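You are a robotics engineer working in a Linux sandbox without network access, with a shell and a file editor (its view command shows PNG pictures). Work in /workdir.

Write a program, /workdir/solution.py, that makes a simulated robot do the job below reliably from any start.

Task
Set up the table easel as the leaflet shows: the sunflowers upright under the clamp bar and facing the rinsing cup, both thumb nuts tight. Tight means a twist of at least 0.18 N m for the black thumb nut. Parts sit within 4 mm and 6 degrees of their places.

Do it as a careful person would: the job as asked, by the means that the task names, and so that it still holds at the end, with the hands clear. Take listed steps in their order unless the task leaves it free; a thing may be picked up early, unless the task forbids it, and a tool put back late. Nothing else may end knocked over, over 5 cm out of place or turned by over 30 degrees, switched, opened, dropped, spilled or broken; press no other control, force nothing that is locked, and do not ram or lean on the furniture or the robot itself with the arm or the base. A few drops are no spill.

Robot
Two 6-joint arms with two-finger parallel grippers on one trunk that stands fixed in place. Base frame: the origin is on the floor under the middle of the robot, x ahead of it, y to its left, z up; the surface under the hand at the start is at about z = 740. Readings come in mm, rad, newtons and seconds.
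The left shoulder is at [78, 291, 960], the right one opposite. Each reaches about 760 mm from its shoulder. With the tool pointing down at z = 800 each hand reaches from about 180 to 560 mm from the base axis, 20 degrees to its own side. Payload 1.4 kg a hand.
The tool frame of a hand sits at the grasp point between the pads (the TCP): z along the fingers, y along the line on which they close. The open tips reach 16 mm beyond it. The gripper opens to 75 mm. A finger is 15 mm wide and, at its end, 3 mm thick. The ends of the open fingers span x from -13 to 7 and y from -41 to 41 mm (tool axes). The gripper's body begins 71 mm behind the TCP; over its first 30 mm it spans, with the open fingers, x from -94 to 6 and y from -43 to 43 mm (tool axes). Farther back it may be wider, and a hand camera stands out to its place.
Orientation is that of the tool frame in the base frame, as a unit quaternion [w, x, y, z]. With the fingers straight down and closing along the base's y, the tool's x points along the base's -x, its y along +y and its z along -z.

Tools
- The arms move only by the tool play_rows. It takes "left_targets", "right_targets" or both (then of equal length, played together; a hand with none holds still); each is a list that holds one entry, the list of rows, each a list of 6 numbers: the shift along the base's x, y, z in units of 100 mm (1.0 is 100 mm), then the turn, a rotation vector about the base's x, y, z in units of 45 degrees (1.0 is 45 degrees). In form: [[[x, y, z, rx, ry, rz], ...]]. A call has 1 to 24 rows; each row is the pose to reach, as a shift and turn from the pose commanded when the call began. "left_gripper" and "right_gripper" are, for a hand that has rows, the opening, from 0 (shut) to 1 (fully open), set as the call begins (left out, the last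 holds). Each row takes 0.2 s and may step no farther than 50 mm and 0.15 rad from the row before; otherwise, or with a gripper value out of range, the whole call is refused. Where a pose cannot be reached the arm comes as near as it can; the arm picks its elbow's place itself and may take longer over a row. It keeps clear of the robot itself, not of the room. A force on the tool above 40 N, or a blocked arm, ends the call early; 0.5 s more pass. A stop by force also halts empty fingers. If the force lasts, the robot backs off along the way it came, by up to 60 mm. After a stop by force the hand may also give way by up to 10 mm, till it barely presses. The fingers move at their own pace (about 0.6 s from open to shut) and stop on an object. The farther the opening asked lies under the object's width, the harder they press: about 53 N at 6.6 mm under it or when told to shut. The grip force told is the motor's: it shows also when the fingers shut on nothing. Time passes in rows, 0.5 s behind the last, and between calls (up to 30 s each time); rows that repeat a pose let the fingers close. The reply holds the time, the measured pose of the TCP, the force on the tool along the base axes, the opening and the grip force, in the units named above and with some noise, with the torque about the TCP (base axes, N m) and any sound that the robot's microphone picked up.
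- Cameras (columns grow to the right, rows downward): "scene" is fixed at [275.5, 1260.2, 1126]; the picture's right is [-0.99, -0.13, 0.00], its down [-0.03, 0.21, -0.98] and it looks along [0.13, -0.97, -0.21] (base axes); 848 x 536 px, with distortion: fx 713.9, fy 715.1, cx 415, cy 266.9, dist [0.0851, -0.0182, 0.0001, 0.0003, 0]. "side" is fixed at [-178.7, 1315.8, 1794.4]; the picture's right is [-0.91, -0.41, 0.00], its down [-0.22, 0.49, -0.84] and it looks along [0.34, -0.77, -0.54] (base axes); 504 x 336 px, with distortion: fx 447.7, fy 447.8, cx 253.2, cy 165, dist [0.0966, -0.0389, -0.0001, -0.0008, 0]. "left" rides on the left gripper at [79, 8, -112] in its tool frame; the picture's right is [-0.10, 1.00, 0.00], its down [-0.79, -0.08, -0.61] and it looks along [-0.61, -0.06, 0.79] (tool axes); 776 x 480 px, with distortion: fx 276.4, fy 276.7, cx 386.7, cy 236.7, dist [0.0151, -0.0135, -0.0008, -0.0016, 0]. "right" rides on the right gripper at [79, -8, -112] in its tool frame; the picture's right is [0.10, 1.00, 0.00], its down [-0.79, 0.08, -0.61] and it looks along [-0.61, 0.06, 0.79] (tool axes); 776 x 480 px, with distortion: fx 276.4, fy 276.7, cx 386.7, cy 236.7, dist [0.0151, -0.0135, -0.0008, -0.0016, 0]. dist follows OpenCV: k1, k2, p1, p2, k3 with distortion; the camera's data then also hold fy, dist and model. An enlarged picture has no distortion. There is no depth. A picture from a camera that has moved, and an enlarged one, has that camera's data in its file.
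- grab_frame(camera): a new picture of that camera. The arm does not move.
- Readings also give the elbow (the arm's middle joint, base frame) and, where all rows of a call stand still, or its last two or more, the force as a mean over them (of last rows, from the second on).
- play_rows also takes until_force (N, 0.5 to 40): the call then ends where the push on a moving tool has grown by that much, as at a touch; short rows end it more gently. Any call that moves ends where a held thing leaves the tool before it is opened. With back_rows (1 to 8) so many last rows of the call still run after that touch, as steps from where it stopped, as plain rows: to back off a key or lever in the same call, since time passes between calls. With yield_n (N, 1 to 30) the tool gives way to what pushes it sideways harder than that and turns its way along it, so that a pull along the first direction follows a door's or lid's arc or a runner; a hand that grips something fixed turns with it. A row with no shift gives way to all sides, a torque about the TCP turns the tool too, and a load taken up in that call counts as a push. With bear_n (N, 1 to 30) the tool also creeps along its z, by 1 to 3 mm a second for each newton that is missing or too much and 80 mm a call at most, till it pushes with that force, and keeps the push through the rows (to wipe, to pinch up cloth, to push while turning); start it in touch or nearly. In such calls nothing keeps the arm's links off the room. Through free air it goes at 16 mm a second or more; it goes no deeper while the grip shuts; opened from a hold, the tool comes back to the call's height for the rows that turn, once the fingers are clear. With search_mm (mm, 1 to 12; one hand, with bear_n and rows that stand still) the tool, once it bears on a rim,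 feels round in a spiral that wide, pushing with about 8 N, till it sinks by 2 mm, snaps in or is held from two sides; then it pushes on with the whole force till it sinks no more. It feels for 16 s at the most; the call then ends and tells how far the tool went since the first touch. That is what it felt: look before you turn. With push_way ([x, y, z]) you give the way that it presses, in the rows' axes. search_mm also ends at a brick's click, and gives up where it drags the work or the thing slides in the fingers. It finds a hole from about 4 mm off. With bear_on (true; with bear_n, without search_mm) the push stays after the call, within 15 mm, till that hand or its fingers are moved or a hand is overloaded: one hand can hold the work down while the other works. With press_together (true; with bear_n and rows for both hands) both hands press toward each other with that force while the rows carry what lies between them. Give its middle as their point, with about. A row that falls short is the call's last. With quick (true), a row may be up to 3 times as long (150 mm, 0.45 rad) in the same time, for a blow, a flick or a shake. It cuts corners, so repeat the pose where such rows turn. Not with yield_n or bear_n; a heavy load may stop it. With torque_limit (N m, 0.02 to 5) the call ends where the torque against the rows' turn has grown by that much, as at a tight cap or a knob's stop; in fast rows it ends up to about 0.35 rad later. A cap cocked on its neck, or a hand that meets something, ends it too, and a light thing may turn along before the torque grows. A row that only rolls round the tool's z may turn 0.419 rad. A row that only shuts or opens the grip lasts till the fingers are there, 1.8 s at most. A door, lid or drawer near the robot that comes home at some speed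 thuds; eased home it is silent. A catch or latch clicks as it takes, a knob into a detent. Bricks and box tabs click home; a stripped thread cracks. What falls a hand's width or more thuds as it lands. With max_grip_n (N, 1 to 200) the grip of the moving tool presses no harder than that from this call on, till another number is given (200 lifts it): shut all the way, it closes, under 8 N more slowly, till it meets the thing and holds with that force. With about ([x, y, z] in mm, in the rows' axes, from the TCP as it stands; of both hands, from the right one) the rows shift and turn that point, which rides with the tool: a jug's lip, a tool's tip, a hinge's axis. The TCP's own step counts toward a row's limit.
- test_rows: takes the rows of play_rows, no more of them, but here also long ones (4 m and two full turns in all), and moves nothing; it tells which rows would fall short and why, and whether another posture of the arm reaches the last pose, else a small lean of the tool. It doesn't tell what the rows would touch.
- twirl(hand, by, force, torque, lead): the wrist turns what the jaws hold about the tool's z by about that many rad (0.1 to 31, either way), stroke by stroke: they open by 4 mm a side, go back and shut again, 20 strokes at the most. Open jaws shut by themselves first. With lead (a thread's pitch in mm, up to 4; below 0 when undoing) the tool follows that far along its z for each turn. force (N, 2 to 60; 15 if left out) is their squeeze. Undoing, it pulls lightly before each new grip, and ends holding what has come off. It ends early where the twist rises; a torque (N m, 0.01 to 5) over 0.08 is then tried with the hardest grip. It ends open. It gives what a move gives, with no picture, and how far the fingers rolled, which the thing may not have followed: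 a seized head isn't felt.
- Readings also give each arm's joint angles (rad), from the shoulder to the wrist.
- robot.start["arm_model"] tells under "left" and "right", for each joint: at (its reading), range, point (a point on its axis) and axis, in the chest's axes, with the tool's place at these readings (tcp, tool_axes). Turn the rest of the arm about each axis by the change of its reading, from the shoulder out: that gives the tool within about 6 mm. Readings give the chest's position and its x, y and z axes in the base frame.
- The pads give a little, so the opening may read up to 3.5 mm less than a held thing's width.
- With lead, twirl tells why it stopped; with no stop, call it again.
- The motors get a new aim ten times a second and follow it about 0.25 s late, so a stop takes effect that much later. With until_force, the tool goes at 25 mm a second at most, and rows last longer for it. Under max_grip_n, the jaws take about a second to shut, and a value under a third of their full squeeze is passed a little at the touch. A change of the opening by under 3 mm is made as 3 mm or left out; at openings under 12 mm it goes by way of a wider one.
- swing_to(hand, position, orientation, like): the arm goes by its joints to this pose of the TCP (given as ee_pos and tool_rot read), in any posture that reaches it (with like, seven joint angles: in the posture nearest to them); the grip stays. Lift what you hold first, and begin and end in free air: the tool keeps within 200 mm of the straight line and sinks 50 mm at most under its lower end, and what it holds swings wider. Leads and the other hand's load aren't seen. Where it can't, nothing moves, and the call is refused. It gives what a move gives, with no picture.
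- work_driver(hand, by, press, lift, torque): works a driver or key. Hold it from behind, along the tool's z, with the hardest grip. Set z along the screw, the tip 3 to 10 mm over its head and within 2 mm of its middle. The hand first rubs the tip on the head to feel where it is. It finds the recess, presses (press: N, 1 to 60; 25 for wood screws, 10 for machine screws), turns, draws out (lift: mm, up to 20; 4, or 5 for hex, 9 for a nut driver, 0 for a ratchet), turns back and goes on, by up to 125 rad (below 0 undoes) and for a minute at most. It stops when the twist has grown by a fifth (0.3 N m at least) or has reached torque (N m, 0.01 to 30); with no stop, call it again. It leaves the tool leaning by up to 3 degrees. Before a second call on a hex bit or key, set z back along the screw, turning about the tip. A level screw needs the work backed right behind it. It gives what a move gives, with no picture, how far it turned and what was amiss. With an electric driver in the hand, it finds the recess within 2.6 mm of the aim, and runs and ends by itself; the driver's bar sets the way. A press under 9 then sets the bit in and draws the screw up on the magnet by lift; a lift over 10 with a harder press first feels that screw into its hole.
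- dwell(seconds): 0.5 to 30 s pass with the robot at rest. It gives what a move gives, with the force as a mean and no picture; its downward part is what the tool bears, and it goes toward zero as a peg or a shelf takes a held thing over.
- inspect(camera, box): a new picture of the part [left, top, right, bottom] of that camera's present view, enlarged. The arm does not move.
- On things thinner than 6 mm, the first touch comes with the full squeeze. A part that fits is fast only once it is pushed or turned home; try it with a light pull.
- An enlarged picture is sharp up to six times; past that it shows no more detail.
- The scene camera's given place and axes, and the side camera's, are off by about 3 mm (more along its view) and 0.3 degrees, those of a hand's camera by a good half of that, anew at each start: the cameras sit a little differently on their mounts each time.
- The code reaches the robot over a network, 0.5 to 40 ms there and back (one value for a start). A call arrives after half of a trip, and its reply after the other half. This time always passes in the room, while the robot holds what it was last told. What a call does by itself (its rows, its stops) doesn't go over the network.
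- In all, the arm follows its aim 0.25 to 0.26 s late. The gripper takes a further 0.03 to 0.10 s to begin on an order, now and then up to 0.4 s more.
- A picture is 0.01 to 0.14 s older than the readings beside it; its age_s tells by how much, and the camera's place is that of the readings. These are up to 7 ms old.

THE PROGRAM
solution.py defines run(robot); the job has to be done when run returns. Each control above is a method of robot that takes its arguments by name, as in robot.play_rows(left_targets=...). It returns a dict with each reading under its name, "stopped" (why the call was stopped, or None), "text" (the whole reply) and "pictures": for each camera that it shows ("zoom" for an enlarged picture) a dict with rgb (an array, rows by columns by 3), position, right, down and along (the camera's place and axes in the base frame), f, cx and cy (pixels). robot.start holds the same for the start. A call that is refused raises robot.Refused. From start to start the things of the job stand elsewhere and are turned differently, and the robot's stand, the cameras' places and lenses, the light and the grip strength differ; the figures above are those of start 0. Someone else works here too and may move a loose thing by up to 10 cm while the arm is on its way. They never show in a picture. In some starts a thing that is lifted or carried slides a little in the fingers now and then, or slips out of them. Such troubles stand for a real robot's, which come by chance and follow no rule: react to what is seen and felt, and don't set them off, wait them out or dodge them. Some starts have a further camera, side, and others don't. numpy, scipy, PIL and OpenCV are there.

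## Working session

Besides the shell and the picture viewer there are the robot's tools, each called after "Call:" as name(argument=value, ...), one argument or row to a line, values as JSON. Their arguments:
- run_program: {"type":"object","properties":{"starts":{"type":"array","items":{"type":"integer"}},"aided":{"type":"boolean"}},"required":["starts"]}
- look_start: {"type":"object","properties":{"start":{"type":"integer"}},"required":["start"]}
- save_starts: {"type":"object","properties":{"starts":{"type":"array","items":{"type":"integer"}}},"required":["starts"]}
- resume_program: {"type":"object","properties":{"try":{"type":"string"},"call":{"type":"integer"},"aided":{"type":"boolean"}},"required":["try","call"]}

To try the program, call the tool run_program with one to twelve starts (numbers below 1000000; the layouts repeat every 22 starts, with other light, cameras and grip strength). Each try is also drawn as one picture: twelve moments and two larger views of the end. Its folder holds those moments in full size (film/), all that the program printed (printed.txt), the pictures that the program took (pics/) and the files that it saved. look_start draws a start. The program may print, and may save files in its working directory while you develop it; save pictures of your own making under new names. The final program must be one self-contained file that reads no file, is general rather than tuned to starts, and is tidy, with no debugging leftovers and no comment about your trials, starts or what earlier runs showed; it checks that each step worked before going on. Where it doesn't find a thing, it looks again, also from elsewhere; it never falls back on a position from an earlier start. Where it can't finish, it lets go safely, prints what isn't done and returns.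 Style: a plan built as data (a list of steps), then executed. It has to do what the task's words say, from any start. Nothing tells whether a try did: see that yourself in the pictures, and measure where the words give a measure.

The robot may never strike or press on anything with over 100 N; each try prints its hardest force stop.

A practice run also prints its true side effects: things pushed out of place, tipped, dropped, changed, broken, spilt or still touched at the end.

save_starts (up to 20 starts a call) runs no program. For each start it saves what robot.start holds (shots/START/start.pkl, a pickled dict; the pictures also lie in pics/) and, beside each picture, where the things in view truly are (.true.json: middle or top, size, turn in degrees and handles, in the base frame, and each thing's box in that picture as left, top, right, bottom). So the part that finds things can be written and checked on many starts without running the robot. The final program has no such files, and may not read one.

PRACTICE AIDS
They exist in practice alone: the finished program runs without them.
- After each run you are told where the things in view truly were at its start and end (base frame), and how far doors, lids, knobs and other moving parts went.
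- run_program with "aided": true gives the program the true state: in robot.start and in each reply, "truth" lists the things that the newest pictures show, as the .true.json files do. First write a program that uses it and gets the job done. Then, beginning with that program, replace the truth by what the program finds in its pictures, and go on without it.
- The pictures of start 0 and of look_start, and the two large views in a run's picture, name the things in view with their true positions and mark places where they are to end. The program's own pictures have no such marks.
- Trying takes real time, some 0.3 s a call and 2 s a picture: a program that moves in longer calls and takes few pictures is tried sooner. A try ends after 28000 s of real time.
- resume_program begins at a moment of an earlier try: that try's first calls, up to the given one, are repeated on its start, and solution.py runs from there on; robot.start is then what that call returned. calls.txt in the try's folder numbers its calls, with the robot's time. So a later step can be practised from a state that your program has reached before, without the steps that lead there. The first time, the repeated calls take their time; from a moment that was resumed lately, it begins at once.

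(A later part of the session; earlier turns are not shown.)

```bash
cd /workdir; cat src/a_geom.py src/b_shapes.py
```

```text
import copy
import math
from collections import namedtuple

import cv2
import numpy as np
from scipy.ndimage import maximum_filter1d
from scipy.spatial import ConvexHull
from scipy.spatial.transform import Rotation

# ---------------------------------------------------------------- geometry

EX, EY, EZ = np.eye(3)
DEG = math.pi / 180
TABLE = 740.0


def unit(v):
    v = np.asarray(v, float)
    return v / np.linalg.norm(v, axis=-1, keepdims=True)


def wrap(a):
    return (a + math.pi) % (2 * math.pi) - math.pi


def rot(v):
    return cv2.Rodrigues(np.asarray(v, float))[0]


def rotvec(R):
    return Rotation.from_matrix(R).as_rotvec()


def skew(v):
    return np.cross(np.eye(3), v)


def pose(p=(0, 0, 0), R=None):
    T = np.eye(4)
    T[:3, 3] = p
    if R is not None:
        T[:3, :3] = R
    return T


def flat_pose(x, y, yaw, z=TABLE):
    return pose((x, y, z), rot(EZ * yaw))


def inv(T):
    return pose(-T[:3, :3].T @ T[:3, 3], T[:3, :3].T)


def apply(T, P):
    return np.asarray(P, float) @ T[..., :3, :3].swapaxes(-1, -2) + (T[:3, 3] if T.ndim == 2 else T[:, None, :3, 3])


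def shifted(T, d):
    return pose(d) @ T


def turned(T, v, about):
    R = rot(v)
    return pose(about + R @ (T[:3, 3] - about), R @ T[:3, :3])


def yaw_of(T):
    return math.atan2(T[1, 0], T[0, 0])


def gap(A, B):
    """Shift and turn (base axes) that lead from pose A to pose B."""
    return B[:3, 3] - A[:3, 3], rotvec(B[:3, :3] @ A[:3, :3].T)


def between(A, B, s):
    d, r = gap(A, B)
    return pose(A[:3, 3] + s * d, rot(s * r) @ A[:3, :3])


def tool_axes(heading, lean):
    """Fingers down, leaning by `lean` so that they point toward `heading`; the camera trails."""
    return rot(EZ * heading) @ rot(-EY * lean) @ np.diag([-1.0, 1.0, -1.0])


# ---------------------------------------------------------------- kinematics

SIDE = {"left": 1.0, "right": -1.0}
OTHER = {"left": "right", "right": "left"}
UPPER, FORE, FORE_RISE, WRIST, HAND = 264.0, 245.0, 60.0, 74.0, np.array([44.0, 0.0, 166.3])
FLIP = np.diag([-1.0, 1.0, -1.0])
Q_LOW = np.array([-2.5, -1.536, 0.035, -1.536, -1.536, -2.059])
Q_HIGH = np.array([2.5, 2.059, 3.054, 1.536, 1.536, 2.059])


def arm_base(hand):
    return np.array([60.0, 300.0 * SIDE[hand], 960.0])


def joints_of(hand, reading):
    """The seven joint readings as six angles that turn the same way on both arms."""
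    s = SIDE[hand]
    r = reading
    return np.array([-s * r[0], r[1], r[3], r[4], s * (r[5] - math.pi / 2), s * r[6]])


def chain(hand, q):
    """Points and axes of the six joints, and the tool's pose, for one posture or an array of them."""
    q = np.asarray(q, float)
    angles = np.stack([q[..., 0], q[..., 1], q[..., 1] + q[..., 2] - math.pi / 2,
                       q[..., 1:4].sum(-1) - math.pi, q[..., 4], q[..., 5]])[..., None]
    c, s = np.cos(angles), np.sin(angles)
    out, side = c[0] * EX + s[0] * EY, c[0] * EY - s[0] * EX
    p1 = arm_base(hand) + 0 * out
    p2 = p1 + 20.0 * out
    p3 = p2 + UPPER * (s[1] * out + c[1] * EZ)
    p4 = p3 + FORE * (c[2] * out - s[2] * EZ) + FORE_RISE * (s[2] * out + c[2] * EZ)
    wx, wz = c[3] * out - s[3] * EZ, s[3] * out + c[3] * EZ
    p5 = p4 - WRIST * wz
    by, bz = c[4] * side + s[4] * wz, c[4] * wz - s[4] * side
    T = np.zeros(q.shape[:-1] + (4, 4))
    T[..., :3, :3] = np.stack([-c[5] * wx - s[5] * by, c[5] * by - s[5] * wx, -bz], -1)
    T[..., :3, 3], T[..., 3, 3] = p5 + T[..., :3, :3] @ HAND, 1.0
    return np.stack([p1, p2, p3, p4, p5, p5], -2), np.stack([EZ + 0 * out, side, side, side, wx, bz], -2), T


def forward(hand, q):
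    return chain(hand, q)[2]


def inverse(hand, T):
    """Joint angles (elbow up) for one tool pose or an array of them; out of reach the elbow is straight."""
    R = T[..., :3, :3]
    w = T[..., :3, 3] - R @ HAND - arm_base(hand)
    a = np.arctan2(w[..., 1], w[..., 0])
    ca, sa, M = np.cos(a)[..., None], np.sin(a)[..., None], R @ FLIP
    m0, m1 = ca * M[..., 0, :] + sa * M[..., 1, :], ca * M[..., 1, :] - sa * M[..., 0, :]
    pitch = np.arctan2(m0[..., 2], M[..., 2, 2])
    r = np.hypot(w[..., 0], w[..., 1]) - 20.0 + WRIST * np.sin(pitch)
    h = w[..., 2] + WRIST * np.cos(pitch)
    fore = math.hypot(FORE, FORE_RISE)
    k = np.clip((r * r + h * h - UPPER ** 2 - fore ** 2) / (2 * UPPER * fore), -1, 1)
    bend = np.arccos(k)
    q2 = np.arctan2(r, h) - np.arctan2(fore * np.sin(bend), UPPER + fore * k)
    q3 = bend + math.atan2(FORE_RISE, FORE)
    return np.stack([a, q2, q3, wrap(pitch + math.pi - q2 - q3), np.arcsin(np.clip(-m1[..., 2], -1, 1)),
                     np.arctan2(m1[..., 0], m1[..., 1])], -1)


def slack(q):
    """How far (rad) a posture is from its nearest limit, a straight elbow or a folded wrist."""
    limits = np.minimum(q - Q_LOW, Q_HIGH - q).min(-1)
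    return np.minimum(limits, np.minimum((q[..., 2] - 0.42) * 0.5, (1.4 - np.abs(q[..., 4])) * 0.7))
# ---------------------------------------------------------------- shapes of the parts

OUTER, RIM = 0, 1
BEVEL = 0.15


class Solid:
    """A convex body, kept as its corners and its bounding planes."""

    def __init__(self, corners):
        self.corners = np.asarray(corners, float)
        planes = ConvexHull(self.corners).equations
        _, first = np.unique(np.round(planes, 4) + 0.0, axis=0, return_index=True)
        self.normals, self.offsets = planes[first, :3], planes[first, 3]
        self.middle = (self.corners.min(0) + self.corners.max(0)) / 2
        self.radius = np.linalg.norm(self.corners - self.middle, axis=1).max()

    def distance(self, P):
        return (P @ self.normals.T + self.offsets).max(-1)

    def skin(self, spacing):
        """Points spread over the surface, corners included."""
        points = [self.corners]
        for a, b, c in self.corners[ConvexHull(self.corners).simplices]:
            n = int(2 * max(np.linalg.norm(b - a), np.linalg.norm(c - a), np.linalg.norm(c - b)) / spacing) + 1
            u, v = np.divmod(np.arange((n + 1) ** 2), n + 1)
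            points.append((a + np.outer(u, b - a) / n + np.outer(v, c - a) / n)[u + v <= n])
        points = np.vstack(points)
        first = np.unique(np.round(points / spacing), axis=0, return_index=True)[1]
        return np.unique(np.vstack([self.corners, points[first]]), axis=0)

    def hides(self, eye, P, grow):
        """Which of the points P lie behind this body, grown by so much, as seen from eye."""
        start = self.normals @ eye + self.offsets - grow
        slope = (P - eye) @ self.normals.T
        slope[np.abs(slope) < 1e-9] = 1e-9
        t = -start / slope
        enter = np.where(slope < 0, t, 0.0).max(1)
        leave = np.where(slope > 0, t, 1.0).min(1)
        return np.maximum(enter, 0.0) < np.minimum(leave, 1.0)


def cuboid(lo, hi):
    return Solid([[x, y, z] for x in (lo[0], hi[0]) for y in (lo[1], hi[1]) for z in (lo[2], hi[2])])


def drum(radius, z0, z1, x=0.0, y=0.0):
    a = np.arange(12) * math.pi / 6
    return Solid([[x + radius * math.cos(t), y + radius * math.sin(t), z] for t in a for z in (z0, z1)])


class Shape:
    """A part as points along its edges (for pictures) and convex bodies (for hiding and clearance)."""

    def __init__(self, wood_below=-np.inf):
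        self.wood_below, self.solids, self.rounds, self.rows = wood_below, [], [], []

    def line(self, a, b, n1, n2, kind):
        inward = BEVEL * (n1 + n2) if kind == OUTER else 0.0
        a, b = np.array(a, float) - inward, np.array(b, float) - inward
        length = np.linalg.norm(b - a)
        count = int(np.clip(length / 2.0, 5, 40))
        for s in np.linspace(1.5 / length, 1 - 1.5 / length, count):
            self.rows.append(np.r_[a + s * (b - a), unit(b - a), n1, n2, kind, self.edge_count()])
        self.rows[-1][-1] += 0.5

    def edge_count(self):
        return math.ceil(self.rows[-1][-1]) if self.rows else 0

    def box(self, lo, hi, without=None):
        """A block; `without` = (axis, end) leaves out the edges of one face."""
        self.solids.append(cuboid(lo, hi))
        ends, axes = np.array([lo, hi], float), np.eye(3)
        for k in range(3):
            i, j = (k + 1) % 3, (k + 2) % 3
            for u in (0, 1):
                for v in (0, 1):
                    if without in ((i, u), (j, v)):
                        continue
                    a = ends[u, i] * axes[i] + ends[v, j] * axes[j]
                    self.line(a + lo[k] * axes[k], a + hi[k] * axes[k],
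                              (2 * u - 1) * axes[i], (2 * v - 1) * axes[j], OUTER)
        return self

    def slot(self, x, y, z, wide, deep, face=1):
        c = [np.array([x + i * wide / 2, y + j * deep / 2, z]) for i, j in ((-1, -1), (1, -1), (1, 1), (-1, 1))]
        for k, wall in enumerate((EY, -EX, -EY, EX)):
            self.line(c[k], c[(k + 1) % 4], face * EZ, wall, RIM)
        return self

    def ring(self, x, y, z, radius, face=1, kind=RIM):
        count = 4 * int(np.clip(radius, 4, 12))
        for k in range(count):
            a = 2 * math.pi * (k + 0.5) / count
            out = np.array([math.cos(a), math.sin(a), 0.0])
            self.rows.append(np.r_[np.array([x, y, z]) + radius * out, np.cross(EZ, out), face * EZ,
                                   out if kind == OUTER else -out, kind, self.edge_count()])
            if (k + 1) % (count // 4) == 0:
                self.rows[-1][-1] += 0.5
        return self

    def round(self, radius, z0, z1):
        self.solids.append(drum(radius, z0, z1))
        self.rounds.append((radius, z0, z1))
        return self

    def done(self):
        self.rows = np.array(self.rows)
        self.rows[:, -1] = np.floor(self.rows[:, -1])
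        corners = np.vstack([s.corners for s in self.solids])
        self.lo, self.hi = corners.min(0), corners.max(0)
        self.middle, self.radius = (self.lo + self.hi) / 2, np.linalg.norm(self.hi - self.lo) / 2
        self.corners = corners
        self.skin = np.vstack([s.skin(11.0) for s in self.solids])
        return self

    def edges(self, eye):
        """Rows (point, tangent, two face normals, kind, edge number) of the edges turned toward eye."""
        rows, number = [self.rows], self.rows[-1, -1]
        reach, toward = math.hypot(eye[0], eye[1]), math.atan2(eye[1], eye[0])
        for radius, z0, z1 in self.rounds:
            for sign in (-1, 1) if reach > 1.5 * radius else ():
                a = toward + sign * math.acos(radius / reach)
                out, number = np.array([math.cos(a), math.sin(a), 0.0]), number + 1
                front = np.array([math.cos(toward), math.sin(toward), 0.0])
                rows.append([np.r_[radius * out + z * EZ, EZ, front, unit(out - 0.3 * front), OUTER, number]
                             for z in np.linspace(z0 + 1, z1 - 1, int(np.clip((z1 - z0) / 1.5, 4, 16)))])
        rows = np.vstack(rows)
        sight = unit(eye - rows[:, :3])
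        f1, f2 = (sight * rows[:, 6:9]).sum(1), (sight * rows[:, 9:12]).sum(1)
        facing = np.where(rows[:, 12] == OUTER, np.maximum(f1, f2), f1)
        keep = facing > 0.08
        return rows[keep], f1[keep], f2[keep]


# The frames of the foot and the bars sit midway between the two posts, with the easel's front toward -y.
POST_X, BEAM_TOP, PLATE_TOP, RECESS_Y = 60.0, 40.0, 18.0, -75.0
SHOULDER, POST_TOP, STUD_TOP = 62.0, 236.0, 258.6
GROOVE_Y = -21.0
MORTISE, LEDGE_GROOVE, CLAMP_GROOVE, RECESS = 36.0, 14.8, 7.0, 12.0


def build_shapes():
    foot = Shape(np.inf).box((-110, -22, 0), (110, 22, BEAM_TOP)).ring(0, RECESS_Y, PLATE_TOP, 25.0)
    foot.box((-90, -110, 0), (90, -22, PLATE_TOP), (1, 1)).box((-90, 22, 0), (90, 60, PLATE_TOP), (1, 0))
    post = Shape(POST_TOP + 0.1).box((-13, -7, 0), (13, 7, SHOULDER), (2, 1)).box((-9, -7, SHOULDER), (9, 7, POST_TOP), (2, 0))
    post.round(2.7, POST_TOP, STUD_TOP).ring(0, 0, STUD_TOP, 2.5, 1, OUTER)
    ledge = Shape(np.inf).box((-108, -36, 0), (108, 14, 26)).slot(0, GROOVE_Y, 26, 184.2, 16.6)
    clamp = Shape(np.inf).box((-82, -38, 0), (82, 14, 18))
    head = Shape(np.inf).box((-85, -12, 0), (85, 12, 14))
    for s in (-1, 1):
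        foot.slot(s * POST_X, 0, BEAM_TOP, 26.8, 14.6)
        ledge.slot(s * POST_X, 0, 26, 19.1, 14.8).slot(s * POST_X, 0, 0, 19.1, 14.8, -1)
        clamp.slot(s * POST_X, 0, 18, 19.1, 14.9).slot(s * POST_X, 0, 0, 19.1, 14.9, -1)
        head.ring(s * POST_X, 0, 14, 3.8).ring(s * POST_X, 0, 0, 3.8, -1)
        post.line((13 * s, -7, SHOULDER), (13 * s, 7, SHOULDER), EZ, s * EX, OUTER)
    cup = Shape().round(24, 0, 50).ring(0, 0, 50, 24, 1, OUTER).ring(0, 0, 0.3, 24, -1, OUTER).ring(0, 0, 50, 22.4)
    nut = Shape().round(13.8, 5, 13).ring(0, 0, 14, 13.2, 1, OUTER).ring(0, 0, 4.2, 13.2, -1, OUTER)
    nut.ring(0, 0, 14, 2.8).solids.append(drum(9, 0, 5))
    leaflet = Shape()
    leaflet.solids.append(Solid([[x, y, z] for x in (-210, 210) for y, z in ((0, 0), (152, 264), (192, 0))]))
    up, face = unit([0, 152, 262]), unit([0, -262, 152])
    for s in (-1, 1):
        leaflet.line((210 * s, 0, 2), (210 * s, 152, 264), face, s * EX, OUTER)
    leaflet.line((-210, 0, 2), (210, 0, 2), face, -up, OUTER)
    leaflet.line((-210, 152, 264), (210, 152, 264), face, up, OUTER)
    shapes = dict(foot=foot, post=post, ledge=ledge, clamp=clamp, head=head, cup=cup, nut=nut, leaflet=leaflet,
                  canvas=Shape().box((-90, -7.5, 0), (90, 7.5, 130)),
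                  block=Shape(np.inf).box((-105, -30, 0), (105, 30, 18)))
    return {kind: shape.done() for kind, shape in shapes.items()}


SHAPES = build_shapes()

# ---------------------------------------------------------------- the robot's own shape

FINGER = [(-9, 0, 16), (7, 0, 16), (-9, 3.5, 16), (7, 3.5, 16), (7, 11, -25), (7, 25, -58), (7, 25, -71),
          (7, 0, -71), (-94, 0, -71), (-94, 12, -71), (-94, 0, -63), (-94, 12, -63)]
FINGERS = {s: Solid(np.array(FINGER) * (1, s, 1)) for s in (-1, 1)}
FINGER_SKIN = FINGERS[1].skin(9.0)
PALM = [cuboid((-94, -46, -101), (6, 46, -71)), drum(33, -225, -101, x=-44), cuboid((-20, -12, -130), (80, 12, -114)),
        cuboid((72, -20, -140), (104, 20, -108))]
PALM_SKIN = np.vstack([s.skin(18.0) for s in PALM])
PALM_BALLS = np.array([(-20, 0, -85, 55), (-68, 0, -85, 55), (-44, 0, -135, 38), (-44, 0, -195, 40), (30, 0, -122, 22),
                       (60, 0, -122, 20), (88, 0, -124, 24), (-35, 0, -50, 48), (-5, 0, -10, 32)], float)
BALL = Solid(unit([(i, j, k) for i in (-1, 0, 1) for j in (-1, 0, 1) for k in (-1, 0, 1) if i or j or k]))
CHEST = cuboid((-90, -440, 780), (168, 440, 862))
TRUNK = [CHEST, drum(55, 860, 1800), drum(50, 860, 970, 60, 300), drum(50, 860, 970, 60, -300)]
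SURROUNDINGS = [cuboid((150, 690, 700), (1200, 1200, 1020)), cuboid((150, -1300, 700), (1200, -800, 1100))]


def hand_skin(opening):
    side = FINGER_SKIN + (0, opening / 2, 0)
    return np.vstack([side, side * (1, -1, 1), PALM_SKIN])


def arm_balls(points, axes):
    """Centres and radii of balls that cover the links from the shoulder to the wrist."""
    p2, p3, p4, p5 = (points[..., k, :] for k in (1, 2, 3, 4))
    fore = unit(p4 - p3)
    lift = np.cross(fore, axes[..., 1, :])
    centres = [p2 + s * (p3 - p2) for s in (0.0, 0.2, 0.4, 0.6, 0.8, 1.0)]
    centres += [p3 + s * (p4 - p3) + 55 * (1 - s) * lift for s in (0.15, 0.32, 0.49, 0.66, 0.83, 1.0)]
    centres += [p5, p5 + 62 * axes[..., 4, :]]
    return np.stack(centres, -2), np.array([46.0] * 6 + [40.0] * 6 + [38.0, 46.0])
```

```bash
cd /workdir; cat src/h_plan.py
```

```text
# ---------------------------------------------------------------- choosing grasps and places

Hold = namedtuple("Hold", "hand index tool width tilt score")
Carry = namedtuple("Carry", "part hold spot score")
Haul = namedtuple("Haul", "part hand tools end score")
LIFT, HOVER, GAPE, NONE = 40.0, 14.0, 20.0, -np.inf
NOTCH, FIRST_STROKE, GOOD_STROKE = 15 * DEG, 4, 7
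HAUL_COST, FINGERTIPS = 4.0, np.array([(x, y, 16.0) for x in (-9, 7) for y in (-3.5, 3.5)])


def relay_cost(part):
    """How bad it is to put a part down on its way; the canvas would have to stand on its narrow edge."""
    return 9.0 if part.kind == "canvas" else 2.2


def best_of(*moves):
    return max(filter(None, moves), key=lambda move: move.score, default=None)


def only(part, hold):
    return (np.arange(len(GRASPS[part.kind].worth)) == hold.index)[:, None]


def tilts(part):
    return np.array((0, 7, -7, 13, -13, 19, -19, 25, -25) if part.kind == "canvas" else (0,)) * DEG


def backoff(T, distance):
    """Tool poses drawn back from a grasp, along the fingers and upward."""
    B, closing = T.copy(), T[..., :3, 1]
    B[..., :3, 3] += distance * unit(0.6 * (EZ - closing * closing[..., 2:]) - T[..., :3, 2])
    return B


def ease(room):
    """A score for a posture's distance from the arm's limits."""
    return np.where(room > 0.025, np.log(np.clip(room / 0.3, 0.02, 1.0)), NONE)


def roominess(gaps):
    return np.where(gaps > 1.5, 0.6 * np.log(np.clip(gaps / 5.5, 0.02, 1.0)), NONE)


def over_stroke(scores, notches):
    """For each turn of a round grasp: the worst score on a clockwise stroke of so many notches from there."""
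    return np.min([np.roll(scores, k, axis=-1) for k in range(notches + 1)], axis=0)


def rocked(T, tools, tilt):
    """Grasps that meet a standing part at a slant, and the same once the part has been tipped to suit them."""
    pads, R = apply(tools.reshape(-1, 4, 4), PAD[None])[:, 0], rot(T[:3, 0] * tilt)
    first = pose(R=R) @ tools.reshape(-1, 4, 4)
    first[:, :3, 3] += pads - pads @ R.T
    return first.reshape(tools.shape), turned(np.eye(4), T[:3, 0] * tilt, T[:3, 3]) @ tools


def dragged(T, tip, pivot, step, count):
    """The poses of a part that is dragged by one point, step by step, while it swings about another."""
    poses, pivot = [T], apply(inv(T), pivot)
    for k in range(count):
        before, after = (apply(poses[-1], pivot) - tip - j * step for j in (k, k + 1))
        poses.append(turned(shifted(poses[-1], step), np.cross(unit(before), unit(after))[2] * EZ, tip + (k + 1) * step))
    return np.array(poses)


def varied(poses, scores, count):
    """Up to so many poses on the table, the best first, leaving out those much like an earlier one."""
    scores = scores.copy()
    for _ in range(count):
        if scores.max(initial=NONE) == NONE:
            return
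        T = poses[scores.argmax()]
        yield T
        scores[(np.abs(poses[:, :2, 3] - T[:2, 3]).max(1) < 35) & ((poses[:, :3, :3] * T[:3, :3]).sum((1, 2)) > 2.85)] = NONE


class FloorPlan:
    """The table from above: for each point, how far it is from the nearest thing and from the known rim."""

    CELL, CORNER, SIZE = 4.0, np.array([100.0, -800.0]), (400, 230)

    def __init__(self, scene, rim):
        free, table = np.ones(self.SIZE, np.uint8), np.zeros(self.SIZE, np.uint8)
        for part, T in scene.items():
            for solid in part.shape.solids:
                cv2.fillConvexPoly(free, cv2.convexHull(self.cells(apply(T, solid.corners))), 0)
        cv2.fillConvexPoly(table, cv2.convexHull(self.cells(rim)), 1)
        self.free = cv2.distanceTransform(free, cv2.DIST_L2, 5) * self.CELL
        self.outside = cv2.distanceTransform(1 - table, cv2.DIST_L2, 5) * self.CELL

    def cells(self, P):
        return np.clip(np.rint((P[..., :2] - self.CORNER) / self.CELL), 0, np.array(self.SIZE[::-1]) - 1).astype(np.int32)

    def room(self, shape, poses, overhang=0.0):
        """The gap around a part for an array of poses; negative where it may not be on the table."""
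        i, j = np.moveaxis(self.cells(apply(poses, shape.skin[::1 + len(shape.skin) // 400])), -1, 0)
        return np.where(self.outside[j, i].max(1) > overhang, -1.0, self.free[j, i].min(1))


class Planner:
    def __init__(self, world):
        self.world, self.rim, self.whim = world, None, 0.0
        self.fits = {name: self.fitting_grasps(name) for name in SEATS}

    def scene(self, *without):
        """The poses of all that stands on the table, but for these parts and what sits on them."""
        world = self.world
        return {part: world.place(part) for part in world.present()
                if not world.carrier(part) and part not in without and part.parent not in without}

    def assembled(self, site, name):
        """The easel at a site, as it stands before the named part goes on."""
        parts, names = self.world.parts, list(SEATS)
        return {parts["foot"]: site, **{parts[n]: site @ SEATS[n].pose for n in names[:names.index(name)]}}

    def fitting_grasps(self, name):
        """Which grasps leave the hand clear of the easel as the part goes on."""
        part, seat, site = self.world.parts[name], SEATS[name], flat_pose(0, 0, 0)
        grasps, scene = GRASPS[part.kind], self.assembled(site, name)
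        gaps = np.zeros(grasps.poses.shape[:2])
        for width in np.unique(grasps.widths):
            tools = (site @ seat.pose @ grasps.poses[grasps.widths == width]).reshape(-1, 4, 4)
            space = Space(self.world, "left", width + GAPE / 2, scene=scene, alone=True, trunk=False)
            gaps[grasps.widths == width] = space.hand_clearance(tools).reshape(-1, gaps.shape[1])
        return gaps > 1.5

    def holds(self, hand, part, T, scene, rise=LIFT, among=True, tilt=0.0, gape=GAPE):
        """Scores [grasp, symmetry] for taking hold of a part at T and raising it, or for the reverse.

        Less room will do once the part is in hand, or after failed tries.
        """
        grasps, daring = GRASPS[part.kind], float(bool(self.whim or self.world.carrier(part)))
        tools, gripped = rocked(T, T @ grasps.poses, tilt)
        stages = [tools, backoff(tools, 25.0), backoff(tools, 55.0), shifted(gripped, rise / 2 * EZ), shifted(gripped, rise * EZ)]
        q = self.world.joints(hand, np.array(stages))
        scores = np.where(among, ease(slack(q).min(0) + 0.02 * daring), NONE)
        for width in np.unique(grasps.widths):
            gaps = np.full(scores.shape, 40.0)
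            around = Space(self.world, hand, min(width + gape, 75.0), scene={**scene, part: T}, alone=True)
            lifting = Space(self.world, hand, width, scene=scene, alone=True)
            for postures, space in zip(q, [around] * 3 + [lifting] * 2):
                left = (scores > NONE) & (gaps > 1.5) & (grasps.widths == width)[:, None]
                if left.any():
                    gaps[left] = np.minimum(gaps[left], space.clearance(postures[left]) + daring)
            scores = scores + roominess(gaps)
        return scores - DICE.uniform(0.0, self.whim, (len(scores), 1))

    def seat_scores(self, hand, part, site, scene, among):
        """Scores [grasp, symmetry] for putting the part in its place."""
        seat, scene = SEATS[part.name], {**scene, **self.assembled(site, part.name)}
        scores = self.holds(hand, part, site @ seat.pose, scene, seat.mouths[0][0] + HOVER, self.fits[part.name] & among, gape=GAPE * 0.7)
        return (over_stroke(scores, FIRST_STROKE) if part.kind == "nut" else scores) + GRASPS[part.kind].worth[:, None]

    def uses(self, part, site, scene):
        """For each hand: what each grasp that the part offers, as it lies, is good for at its place."""
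        offered = self.lying(part, self.world.place(part))[:, None] == 0
        return {hand: self.seat_scores(hand, part, site, scene, offered).max(1) for hand in SIDE}

    def picks(self, hand, part, T, scene):
        """For each grasp, the best score for picking a part up by it."""
        return np.max([self.holds(hand, part, T, scene, tilt=tilt).max(1) - 6.4 * abs(tilt) for tilt in tilts(part)], axis=0)

    def best_hold(self, part, T, scene, uses):
        """The best way to pick a part up, given for each hand what each grasp is good for."""
        grasps, best = GRASPS[part.kind], None
        for tilt in tilts(part):
            for hand, use in uses.items():
                use = use - 6.4 * abs(tilt)
                if use.max() > (best.score if best else NONE):
                    scores = self.holds(hand, part, T, scene, among=(use > NONE)[:, None], tilt=tilt) + use[:, None]
                    g, k = np.unravel_index(scores.argmax(), scores.shape)
                    if scores[g, k] > (best.score if best else NONE):
                        best = Hold(hand, g, grasps.poses[g, k], grasps.widths[g], tilt, scores[g, k])
        return best

    def transfer(self, part, site, scene):
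        """The first move in getting a part to its place, if there is one; it scores less where that place is barely in reach."""
        T, uses = self.world.place(part), self.uses(part, site, scene)
        access = max(use.max() for use in uses.values())
        if access == NONE:
            return None
        move = self.carry(part, T, scene, uses) or best_of(self.clearing(part, T, scene, uses), self.haul(part, T, scene, uses))
        return move and move._replace(score=move.score + 2.5 * min(access + 1.5, 0.0))

    def carry(self, part, T, scene, uses):
        """How to pick a part up, and where on the table to put it first (None: it goes straight to its place)."""
        hold = self.best_hold(part, T, scene, uses)
        straight = hold and Carry(part, hold, None, hold.score)
        if hold and hold.score > max(use.max() for use in uses.values()) - relay_cost(part):
            return straight
        return best_of(straight, next(self.relays(part, T, scene, uses), None))

    def clearing(self, part, T, scene, uses):
        """A Carry that takes one of the later parts out of this one's way."""
        names, parts = list(SEATS), self.world.parts
        for other in sorted((parts[name] for name in names[names.index(part.name) + 1:]), key=relay_cost):
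            rest = {p: place for p, place in scene.items() if p is not other}
            if other.sure and other in scene and np.linalg.norm((scene[other] - T)[:3, 3]) < 400 and self.carry(part, T, rest, uses):
                for move in self.relays(other, scene[other], {**rest, part: T}, dict.fromkeys(SIDE, GRASPS[other.kind].worth)):
                    onward = self.carry(part, T, {**rest, other: move.spot}, uses)
                    if onward:
                        return move._replace(score=move.score + onward.score)
        return None

    def regrip(self, part, seat, scene):
        """A hold on a part that is on its way down to its seat, by which to take it there."""
        grasps, T = GRASPS[part.kind], self.world.place(part)
        scores = np.array([self.holds(hand, part, T, scene, 10.0, gape=0.7 * GAPE) + self.holds(hand, part, seat, scene, 10.0, gape=0.7 * GAPE)
                           for hand in SIDE]) + grasps.worth[:, None]
        h, g, k = np.unravel_index(scores.argmax(), scores.shape)
        return Hold(list(SIDE)[h], g, grasps.poses[g, k], grasps.widths[g], 0.0, scores.max()) if scores.max() > NONE else None

    def stroke(self, part, height):
        """The hold from which a nut is turned best, and how far (rad) it can be turned clockwise from there."""
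        grasps, lengths, site = GRASPS["nut"], range(2, 14), self.world.place(self.world.parts["foot"])
        seat, scene = site @ shifted(SEATS[part.name].pose, height * EZ), {**self.scene(part), **self.assembled(site, part.name)}
        scores = np.array([self.holds(hand, part, seat, scene, 1.0, gape=0.7 * GAPE) for hand in SIDE])
        runs = np.array([over_stroke(scores, notches) + 2.0 * math.log(notches) for notches in lengths]) + grasps.worth[:, None]
        if runs.max() == NONE:
            raise Setback("neither hand can turn the nut")
        n, h, g, k = np.unravel_index(runs.argmax(), runs.shape)
        return Hold(list(SIDE)[h], g, grasps.poses[g, k], grasps.widths[g], 0.0, runs.max()), lengths[n] * NOTCH

    def aside(self, hold, part):
        """A free spot on the table where a held part can be put down as it lay."""
        scene, grasps = self.scene(), GRASPS[part.kind]
        spots, room = self.spots(part, part.rest, scene)
        room = room + ease(slack(self.world.joints(hold.hand, spots[:, None] @ grasps.poses[hold.index]))).max(1)
        tried = [part.rest] if part.kind == "canvas" else [*spots[np.argsort(-room)[:20]], part.rest]
        return next((spot for spot in tried if self.holds(hold.hand, part, spot, scene, among=only(part, hold)).max() > NONE), part.rest)

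    def spots(self, part, rest, *scenes):
        """Free poses on the table for a part that lies as in `rest`, and a score for the room around each."""
        turns = range(0, 360, 20) if len(SYMMETRY[part.kind]) < 24 else (0,)
        rest = levelled(part.kind, rest)
        middle = apply(rest, part.shape.middle)[:2]
        lowest = apply(rest, part.shape.corners)[:, 2].min()
        poses = np.array([flat_pose(x, y, a * DEG) for x in range(300, 600, 30) for y in range(-420, 421, 30) for a in turns])
        poses = poses @ shifted(rest, -np.r_[middle, lowest])
        room = np.min([FloorPlan(scene, self.rim).room(part.shape, poses, overhang=12.0) for scene in scenes], axis=0)
        return poses[room > 18], np.log(np.minimum(room[room > 18] / 70, 1.0))

    def reach(self, part, poses, scores):
        """For an array of a part's poses: the best that the joints make of the grasps, given their scores for each hand."""
        grasps, legs = GRASPS[part.kind], [np.full(len(poses), NONE)]
        for hand, score in scores.items():
            for g in np.argsort(-score)[:min(16, (score > NONE).sum())]:
                legs.append(ease(slack(self.world.joints(hand, poses[:, None] @ grasps.poses[g]))).max(1) + score[g])
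        return np.max(legs, axis=0)

    def lying(self, part, T):
        """For each grasp: 0 if the hand stays clear of the table in it, else NONE."""
        space, tools = Space(self.world, "left", 50.0, scene={}, alone=True, trunk=False), T @ GRASPS[part.kind].poses
        return np.where(space.hand_clearance(tools.reshape(-1, 4, 4)).reshape(len(tools), -1).max(1) > 1.5, 0.0, NONE)

    def relays(self, part, T, scene, uses, later=None):
        """Carries, the likeliest first, to spots on the table from which the part can go on to its place, now or in a later scene."""
        worth, lying = GRASPS[part.kind].worth, self.lying(part, T)
        picks = {hand: self.picks(hand, part, T, scene) + worth for hand in SIDE}
        spots, guess = self.spots(part, T, scene, *[later] if later else [])
        guess += self.reach(part, spots, picks) + self.reach(part, spots, {hand: use + lying for hand, use in uses.items()})
        for spot in varied(spots, guess, 25):
            onward = self.best_hold(part, spot, later or scene, uses)
            first = onward and self.best_hold(part, T, scene, {
                hand: self.holds(hand, part, spot, scene, among=(picks[hand] > NONE)[:, None]).max(1) + worth for hand in SIDE})
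            if first:
                yield Carry(part, first, spot, min(first.score, onward.score) - relay_cost(part))

    def haul(self, part, T, scene, uses):
        """How a fingertip can press on one end of a long part and drag it to where it can be picked up."""
        if part.kind in ("canvas", "nut", "cup"):
            return None
        shape, plan, options = part.shape, FloorPlan(scene, self.rim), []
        sizes, middle, top = shape.hi - shape.lo, apply(T, shape.middle), apply(T, shape.corners)[:, 2].max()
        along, close = T[:3, sizes.argmax()] * sizes.max(), min(plan.room(shape, T[None], 99.0)[0], 8.0)
        for end in (along, -along):
            tip = np.r_[(middle + 0.35 * end)[:2], top]
            for step in turns_of(18)[:, :3, 0] * 10.0:
                way = dragged(T, tip, middle - 0.25 * end, step, 15)
                free = np.cumprod(plan.room(shape, way, overhang=15.0) >= close).sum() * (unit(end) @ unit(step) > -0.4)
                options += [(tip + np.outer(range(count), step), way[count - 1]) for count in (5, 8, 12, 16) if count <= free]
        if not options:
            return None
        ends, tools = np.array([end for _, end in options]), GRASPS[part.kind].poses[self.lying(part, T) == 0]
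        guess = np.log(np.clip(plan.room(shape, ends, 15.0) / 50, 0.05, 1.0)) - np.array([len(tips) for tips, _ in options]) / 20
        guess += np.max([ease(slack(self.world.joints(hand, ends[:, None] @ tools[:, k]))).max(1)
                         for hand in SIDE for k in range(tools.shape[1])], axis=0)
        for k in np.argsort(-guess)[:min(40, (guess > NONE).sum())]:
            hand, tools = self.stroking(options[k][0], {**scene, part: T})
            onward = hand and self.carry(part, ends[k], scene, uses)
            if onward:
                return Haul(part, hand, tools, ends[k], onward.score - HAUL_COST)
        return None

    def stroking(self, tips, scene):
        """The hand, and its poses, in which the shut fingers' lowest corner best goes through these points."""
        best = NONE, None, None
        for hand in SIDE:
            out, space = tips[0] - arm_base(hand), Space(self.world, hand, 0.0, scene=scene, alone=True)
            turns = np.array([pose(R=tool_axes(math.atan2(out[1], out[0]) + heading * DEG, lean * DEG) @ rot(EZ * roll * DEG))
                              for heading in range(-60, 61, 20) for lean in (10, 20, 30, 39, 47) for roll in (0, -45, 45, -90, 90)])
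            corners = apply(turns, FINGERTIPS)
            turns[:, :3, 3] = -corners[np.arange(len(turns)), corners[..., 2].argmin(1)]
            tools = np.array([shifted(turns, tip) for tip in tips])
            q = self.world.joints(hand, np.concatenate([shifted(tools[::3], 5 * EZ), shifted(tools[[0, -1]], LIFT * EZ)]))
            scores = ease(slack(q).min(0)) - turns[:, 2, 2] - 0.2 * np.abs(q[0, :, 5])
            for postures in q:
                left = scores > best[0]
                if left.any():
                    scores[left] += roominess(space.clearance(postures[left]) - 2.5)
            if scores.max() > best[0]:
                best = scores.max(), hand, tools[:, scores.argmax()]
        return best[1:]
```

```bash
cd /workdir; cat src/h_site.py src/l_job.py
```

```text
# ---------------------------------------------------------------- where the foot should stand

MOVE_COST, AWKWARD, HOPELESS = 1.5, -5.0, -40.0
SITES = np.array([flat_pose(x, y, a * DEG) for x in range(350, 600, 25) for y in range(-250, 251, 25) for a in range(0, 360, 15)])


class Siting:
    """Weighs, for the steps that are left, the places to which the foot could be moved."""

    def __init__(self, planner):
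        self.planner, self.world, self.foot = planner, planner.world, planner.world.parts["foot"]
        self.ratings, self.rough = {}, {}
        posts = [self.world.parts[name] for name in ("post1", "post2")]
        self.sites = SITES[FloorPlan(planner.scene(self.foot, *posts), planner.rim).room(self.foot.shape, SITES, 25.0) > 14]

    def guess(self, name):
        """For each site: how well the arms reach a part's place there, going by their joints alone."""
        if name not in self.rough:
            planner, part, seat = self.planner, self.world.parts[name], SEATS[name]
            grasps, fits, T = GRASPS[part.kind], planner.fits[name], self.world.place(part)
            best, relayed = np.full(len(self.sites), HOPELESS), planner.lying(part, T) - relay_cost(part)
            for hand in SIDE:
                picks = np.maximum(planner.picks(hand, part, T, planner.scene(part, self.foot)), relayed) + grasps.worth
                for g in np.flatnonzero(fits.any(1) & (picks > NONE)):
                    tools = self.sites[:, None] @ seat.pose @ grasps.poses[g, fits[g] | (part.kind == "nut")]
                    stages = np.array([tools, backoff(tools, 55.0), shifted(tools, (seat.mouths[0][0] + HOVER) * EZ)])
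                    wrist = tools[..., :3, 3] - 200 * tools[..., :3, 2]
                    scores = np.where((wrist[..., 0] < 240) & (wrist[..., 2] < 930), NONE, ease(slack(inverse(hand, stages)).min(0) - 0.02))
                    best = np.maximum(best, (over_stroke(scores, GOOD_STROKE) if part.kind == "nut" else scores).max(1) + picks[g])
            self.rough[name] = best
        return self.rough[name]

    def rating(self, site, name):
        """The same for one site, with all that is in the way."""
        key = site.tobytes(), name
        if key not in self.ratings:
            part, easel = self.world.parts[name], self.planner.assembled(site, name)
            move = self.planner.transfer(part, site, {**self.planner.scene(part, *easel), **easel})
            self.ratings[key] = move.score if move else HOPELESS
        return self.ratings[key]

    @staticmethod
    def phases(names):
        """The steps to be done at the next site, and those before which the foot can be moved once more."""
        posts = [name for name in names if PARTS[name] == "post"]
        return (posts, names[len(posts):]) if posts else (names, [])

    def prospect(self, site, names, enough=NONE):
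        """The score of all the steps from a site on; it is not worked out further once it is below `enough`."""
        (now, later), score = self.phases(names), 0.0
        for name in now:
            score += self.rating(site, name) * (2.0 if name == names[0] and self.rating(site, name) == HOPELESS else 1.0)
            if score < enough:
                return score
        return score + (self.best(site, later, 3)[0] if later else 0.0)

    def best(self, here, names, patience=12):
        """The best score for the steps, and the move of the foot that it takes (None: it stays)."""
        easel = self.planner.assembled(here, names[0])
        scene, (now, later) = self.planner.scene(*easel), self.phases(names)
        room = FloorPlan(scene, self.planner.rim).room(self.foot.shape, self.sites, 25.0)
        guess = sum(map(self.guess, now)) + np.where(room > 14, 1.2 * np.log(np.clip(room / 70, 0.1, 1.0)), NONE) - MOVE_COST
        if later:
            afterwards = sum(map(self.guess, later))
            guess += np.maximum(afterwards, 0.8 * afterwards.max(initial=NONE) + 0.2 * afterwards - MOVE_COST)
        score, move, tried = self.prospect(here, names), None, 0
        for site in varied(self.sites, guess, 10 * patience):
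            if tried >= (3 if score > HOPELESS else patience) or guess[(self.sites == site).all((1, 2))] < score:
                break
            way = self.foot_move(here, site, scene, {part: inv(here) @ T for part, T in easel.items() if part is not self.foot})
            if way:
                tried, prospect = tried + 1, self.prospect(site, names, score + MOVE_COST) - MOVE_COST
                if prospect > score:
                    score, move = prospect, way
        return score, move

    def early_move(self, here, names):
        """A move that brings one of the parts nearer now, because it would be awkward to get once the easel stands."""
        planner, move = self.planner, self.best(here, names)[1]
        site = move[1][-1] if move else here
        for part in (self.world.parts[name] for name in names if name != "canvas" and self.rating(site, name) < AWKWARD):
            easel, T, scene = planner.assembled(site, part.name), self.world.place(part), planner.scene(part)
            later, anyhow = {**planner.scene(part, *easel), **easel}, GRASPS[part.kind].worth - relay_cost(part)
            if max(planner.picks(hand, part, T, later).max() for hand in SIDE) < -1.0:
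                uses = {hand: np.maximum(use, anyhow) for hand, use in planner.uses(part, site, later).items()}
                move = next(planner.relays(part, T, scene, uses, later), None) or planner.haul(part, T, scene, uses)
                if move and move.score > self.rating(site, part.name) + 0.5:
                    return move
        return None

    def foot_move(self, here, site, scene, riders):
        """A hold and a way: the foot slides where that is free; while it is bare it may be lifted over what lies between."""
        world, foot, grasps = self.world, self.foot, GRASPS["foot"]
        shift, turn, best = site[:3, 3] - here[:3, 3], wrap(yaw_of(site) - yaw_of(here)), None
        for rise in (0.0,) if riders else (0.0, 42.0):
            plan = FloorPlan({p: T for p, T in scene.items() if apply(T, p.shape.corners)[:, 2].max() > TABLE + rise - 14}, self.planner.rim)
            for angle in (turn, turn - math.copysign(2 * math.pi, turn)):
                way = np.array([shifted(turned(here, s * angle * EZ, here[:3, 3]), s * shift) for s in np.linspace(0, 1, 13)])
                if abs(angle) > 4.0 or plan.room(foot.shape, way[1:], overhang=45.0).min() < 8:
                    continue
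                way = np.concatenate([[here], shifted(way, rise * EZ), [site]])
                for hand in SIDE:
                    q = world.joints(hand, way[:, None] @ grasps.poses[:, 0])
                    steady = (np.abs(np.diff(q[1:-1], axis=0)).max((0, 2)) < 0.7) & ((grasps.worth > -0.6) | (rise == 0))
                    scores = np.where(steady, ease(slack(q).min(0)) + grasps.worth, NONE) - rise / 60
                    for T in (here, site):
                        around = {**scene, **{part: T @ local for part, local in riders.items()}}
                        scores += self.planner.holds(hand, foot, T, around, 1.0, (scores > (best[0].score if best else NONE))[:, None])[:, 0]
                    space = Space(world, hand, grasps.widths[0], scene=scene, alone=True)
                    for g in np.argsort(-scores)[:4]:
                        if scores[g] > (best[0].score if best else NONE) and space.clearance(q[:, g]).min() > 6:
                            best = Hold(hand, g, grasps.poses[g, 0], grasps.widths[g], 0.0, scores[g]), way
        return best
# ---------------------------------------------------------------- the job

Step = namedtuple("Step", "text action part")
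ATTEMPTS = 8
LOOKOUTS = [{hand: inverse(hand, pose((x, y * s, z), tool_axes(heading * s, lean))) for hand, s in SIDE.items()}
            for x, y, z, heading, lean in ((330, 280, 1080, -0.15, 0.6), (300, 440, 1080, 0.2, 0.55), (420, 200, 1100, -0.3, 0.5))]


def succeeds(text, action, *arguments):
    """Try something; whatever keeps it from working is reported, so that the arms can still be brought to safety."""
    try:
        action(*arguments)
        return True
    except Exception as trouble:
        print(f"{text}: {trouble}")
        return False


class Job:
    def __init__(self, robot):
        self.world = World(robot.start)
        self.rig, self.planner = Rig(robot, self.world), Planner(self.world)
        self.eyes, self.finder = Eyes(self.rig), Finder(self.rig)
        self.hands = Hands(self.rig, self.eyes, self.planner)
        self.wrench, self.foot = Wrench(self.hands), self.hands.foot

    # Finding

    def look_from(self, postures, thorough=False):
        """Take each free hand to the first of its postures that it has a way to, and look."""
        for hand, some in postures.items():
            for q in () if self.world.held(hand) else some:
                space = self.hands.space(hand)
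                way = space.clearance(q[None])[0] > CRUISE and space.route(self.world.q[hand], q, 120)
                if way:
                    self.hands.go(hand, way)
                    break
        self.finder.scan(list(SIDE) + self.eyes.fixed, thorough)

    def locate(self, parts):
        """Find those of the parts whose place is not known, looking from ever more places."""
        for round_ in range(len(LOOKOUTS) + 3):
            for part in parts:
                if not part.sure and part.parent is self.foot and self.foot.sure:
                    self.hands.trace(part)
            missing = [part for part in parts if not part.sure]
            if not missing:
                return
            postures = {hand: [q] for hand, q in LOOKOUTS[round_ - 1].items()} if 0 < round_ <= len(LOOKOUTS) else {}
            if round_ > len(LOOKOUTS) and missing[0].last is not None:
                target = np.r_[missing[0].last[:2], TABLE]
                postures = {hand: self.eyes.viewpoints(hand, target, (330,), (45, 70))[round_ % 2::2][::3] for hand in SIDE}
            self.look_from(postures, thorough=round_ > 1)
        missing = [part.kind for part in parts if not part.sure]
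        if missing:
            raise Setback("cannot find the " + ", ".join(missing))

    # Steps

    def survey(self, _):
        self.look_from({})
        self.look_from({hand: [q] for hand, q in LOOKOUTS[0].items()})
        self.locate([self.foot] + [self.world.parts[name] for name in SEATS])
        self.planner.rim = self.finder.rim()

    def take_stock(self, part):
        """Free the hands and make sure of the foot and of the parts from this one on; returns their names."""
        names = list(SEATS)[list(SEATS).index(part.name):]
        self.empty_hands()
        self.locate([self.foot] + [self.world.parts[name] for name in names])
        return names

    def gather(self, part):
        """While the foot is still bare, bring nearer those parts from this one on that the easel will get in the way of."""
        for _ in range(4):
            names = self.take_stock(part)
            move = Siting(self.planner).early_move(self.world.place(self.foot), names)
            if not move:
                break
            self.hands.convey(move)

    def site(self, part):
        """Move the foot if the steps from this part on are easier with it elsewhere; tells whether it did."""
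        names = self.take_stock(part)
        move = Siting(self.planner).best(self.world.place(self.foot), names)[1]
        if move:
            self.hands.move_foot(*move)
        return bool(move)

    def fetch(self, part):
        """Get a part in hand, by a hold with which it can go on to its place; returns the hand."""
        hands, planner = self.hands, self.planner
        for _ in range(6):
            self.locate([self.foot, part])
            for hand in SIDE:
                if self.world.held(hand) is part and (hands.engaged(part) or hands.prospects(hand).max() > NONE):
                    return hand
            self.empty_hands()
            if part.parent is self.foot:
                move = planner.regrip(part, hands.seat(part), planner.scene(part))
            else:
                move = planner.transfer(part, self.world.place(self.foot), planner.scene(part))
            if isinstance(move, Hold):
                hands.grasp(part, move)
            elif move:
                hands.convey(move)
            elif not self.site(part):
                break
        raise Setback(f"found no way to take the {part.kind} to its place")

    def fit(self, part):
        hands = self.hands
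        self.locate([self.foot, part])
        if part.parent is self.foot and hands.height(part) < 3.0:
            return hands.inspect(part, self.eyes.fixed + list(SIDE))
        hand = self.fetch(part)
        if not hands.engaged(part):
            hands.bring(hand)
        hands.insert(hand)
        hands.release(hand, self.foot)
        hands.inspect(part, ["scene", OTHER[hand], hand])

    def screw(self, part):
        self.locate([self.foot, part])
        if part.parent is not self.foot:
            hand = self.fetch(part)
            if not self.hands.engaged(part):
                self.hands.bring(hand)
            self.wrench.start(hand)
        self.wrench.tighten(part)

    def finish(self, _):
        self.locate([self.foot])
        self.stand_back()
        self.hands.disturb(1.0)
        self.hands.confirm([self.foot], self.eyes.fixed)

    # When something goes wrong

    def set_aside(self, hand):
        self.hands.put_down(hand, self.planner.aside(self.hands.grips[hand], self.world.held(hand)))

    def empty_hands(self):
        for hand in SIDE:
            if self.world.held(hand):
                self.set_aside(hand)

    def stand_back(self):
        self.empty_hands()
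        for hand in SIDE:
            self.hands.park(hand)

    def recover(self, attempt):
        """Look round and leave the arms free for another try; every other time a held part is put down, to be taken anew."""
        hands, world = self.hands, self.world
        self.look_from({})
        for hand in SIDE:
            part = world.held(hand)
            if part is self.foot:
                spot = flat_pose(*world.place(part)[:2, 3], yaw_of(world.place(part)))
                hands.touch_down(hand, spot)
                hands.let_stand(hand, spot)
            elif part and hands.caught(part):
                hands.release(hand, self.foot).sure = False
            elif part:
                if hands.engaged(part):
                    hands.lift_out(hand)
                if attempt % 2 and part.kind != "canvas":
                    self.set_aside(hand)
            elif hands.space(hand).clearance(world.q[hand][None])[0] < 12:
                if self.rig.reply[hand + "_grasp_force"] > 3.0:
                    hands.open(hand, world.opening[hand])
                hands.withdraw(hand)

    def carry_out(self, step):
        """Do a step, trying again after each setback, with ever more varied grasps; tells whether it is done."""
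        for attempt in range(ATTEMPTS):
            self.planner.whim = 0.8 * max(attempt - 1, 0)
            if succeeds(step.text, step.action, self, self.world.parts.get(step.part)):
                return True
            any(succeeds("make ready again", self.recover, attempt) for _ in range(2))
        any(succeeds("let go and stand back", self.stand_back) for _ in range(3))
        return False


PLAN = [Step("find the parts", Job.survey, None),
        Step("stand the foot within reach", Job.site, "post1"),
        Step("lay the other parts within reach", Job.gather, "ledge"),
        Step("put the first upright into the foot", Job.fit, "post1"),
        Step("put the second upright into the foot", Job.fit, "post2"),
        Step("stand the easel within reach", Job.site, "ledge"),
        Step("slide the ledge down the uprights", Job.fit, "ledge"),
        Step("stand the canvas in the ledge", Job.fit, "canvas"),
        Step("slide the clamp bar onto the canvas", Job.fit, "clamp"),
        Step("put the head bar on the studs", Job.fit, "head"),
        Step("tighten the first thumb nut", Job.screw, "nut1"),
        Step("tighten the second thumb nut", Job.screw, "nut2"),
        Step("set the rinsing cup in its recess", Job.fit, "cup"),
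        Step("take the hands clear", Job.finish, None)]


def run(robot):
    job = Job(robot)
    for done, step in enumerate(PLAN):
        if not job.carry_out(step):
            print("Not done: " + "; ".join(step.text for step in PLAN[done:]))
            return
    print("The easel is set up.")
```

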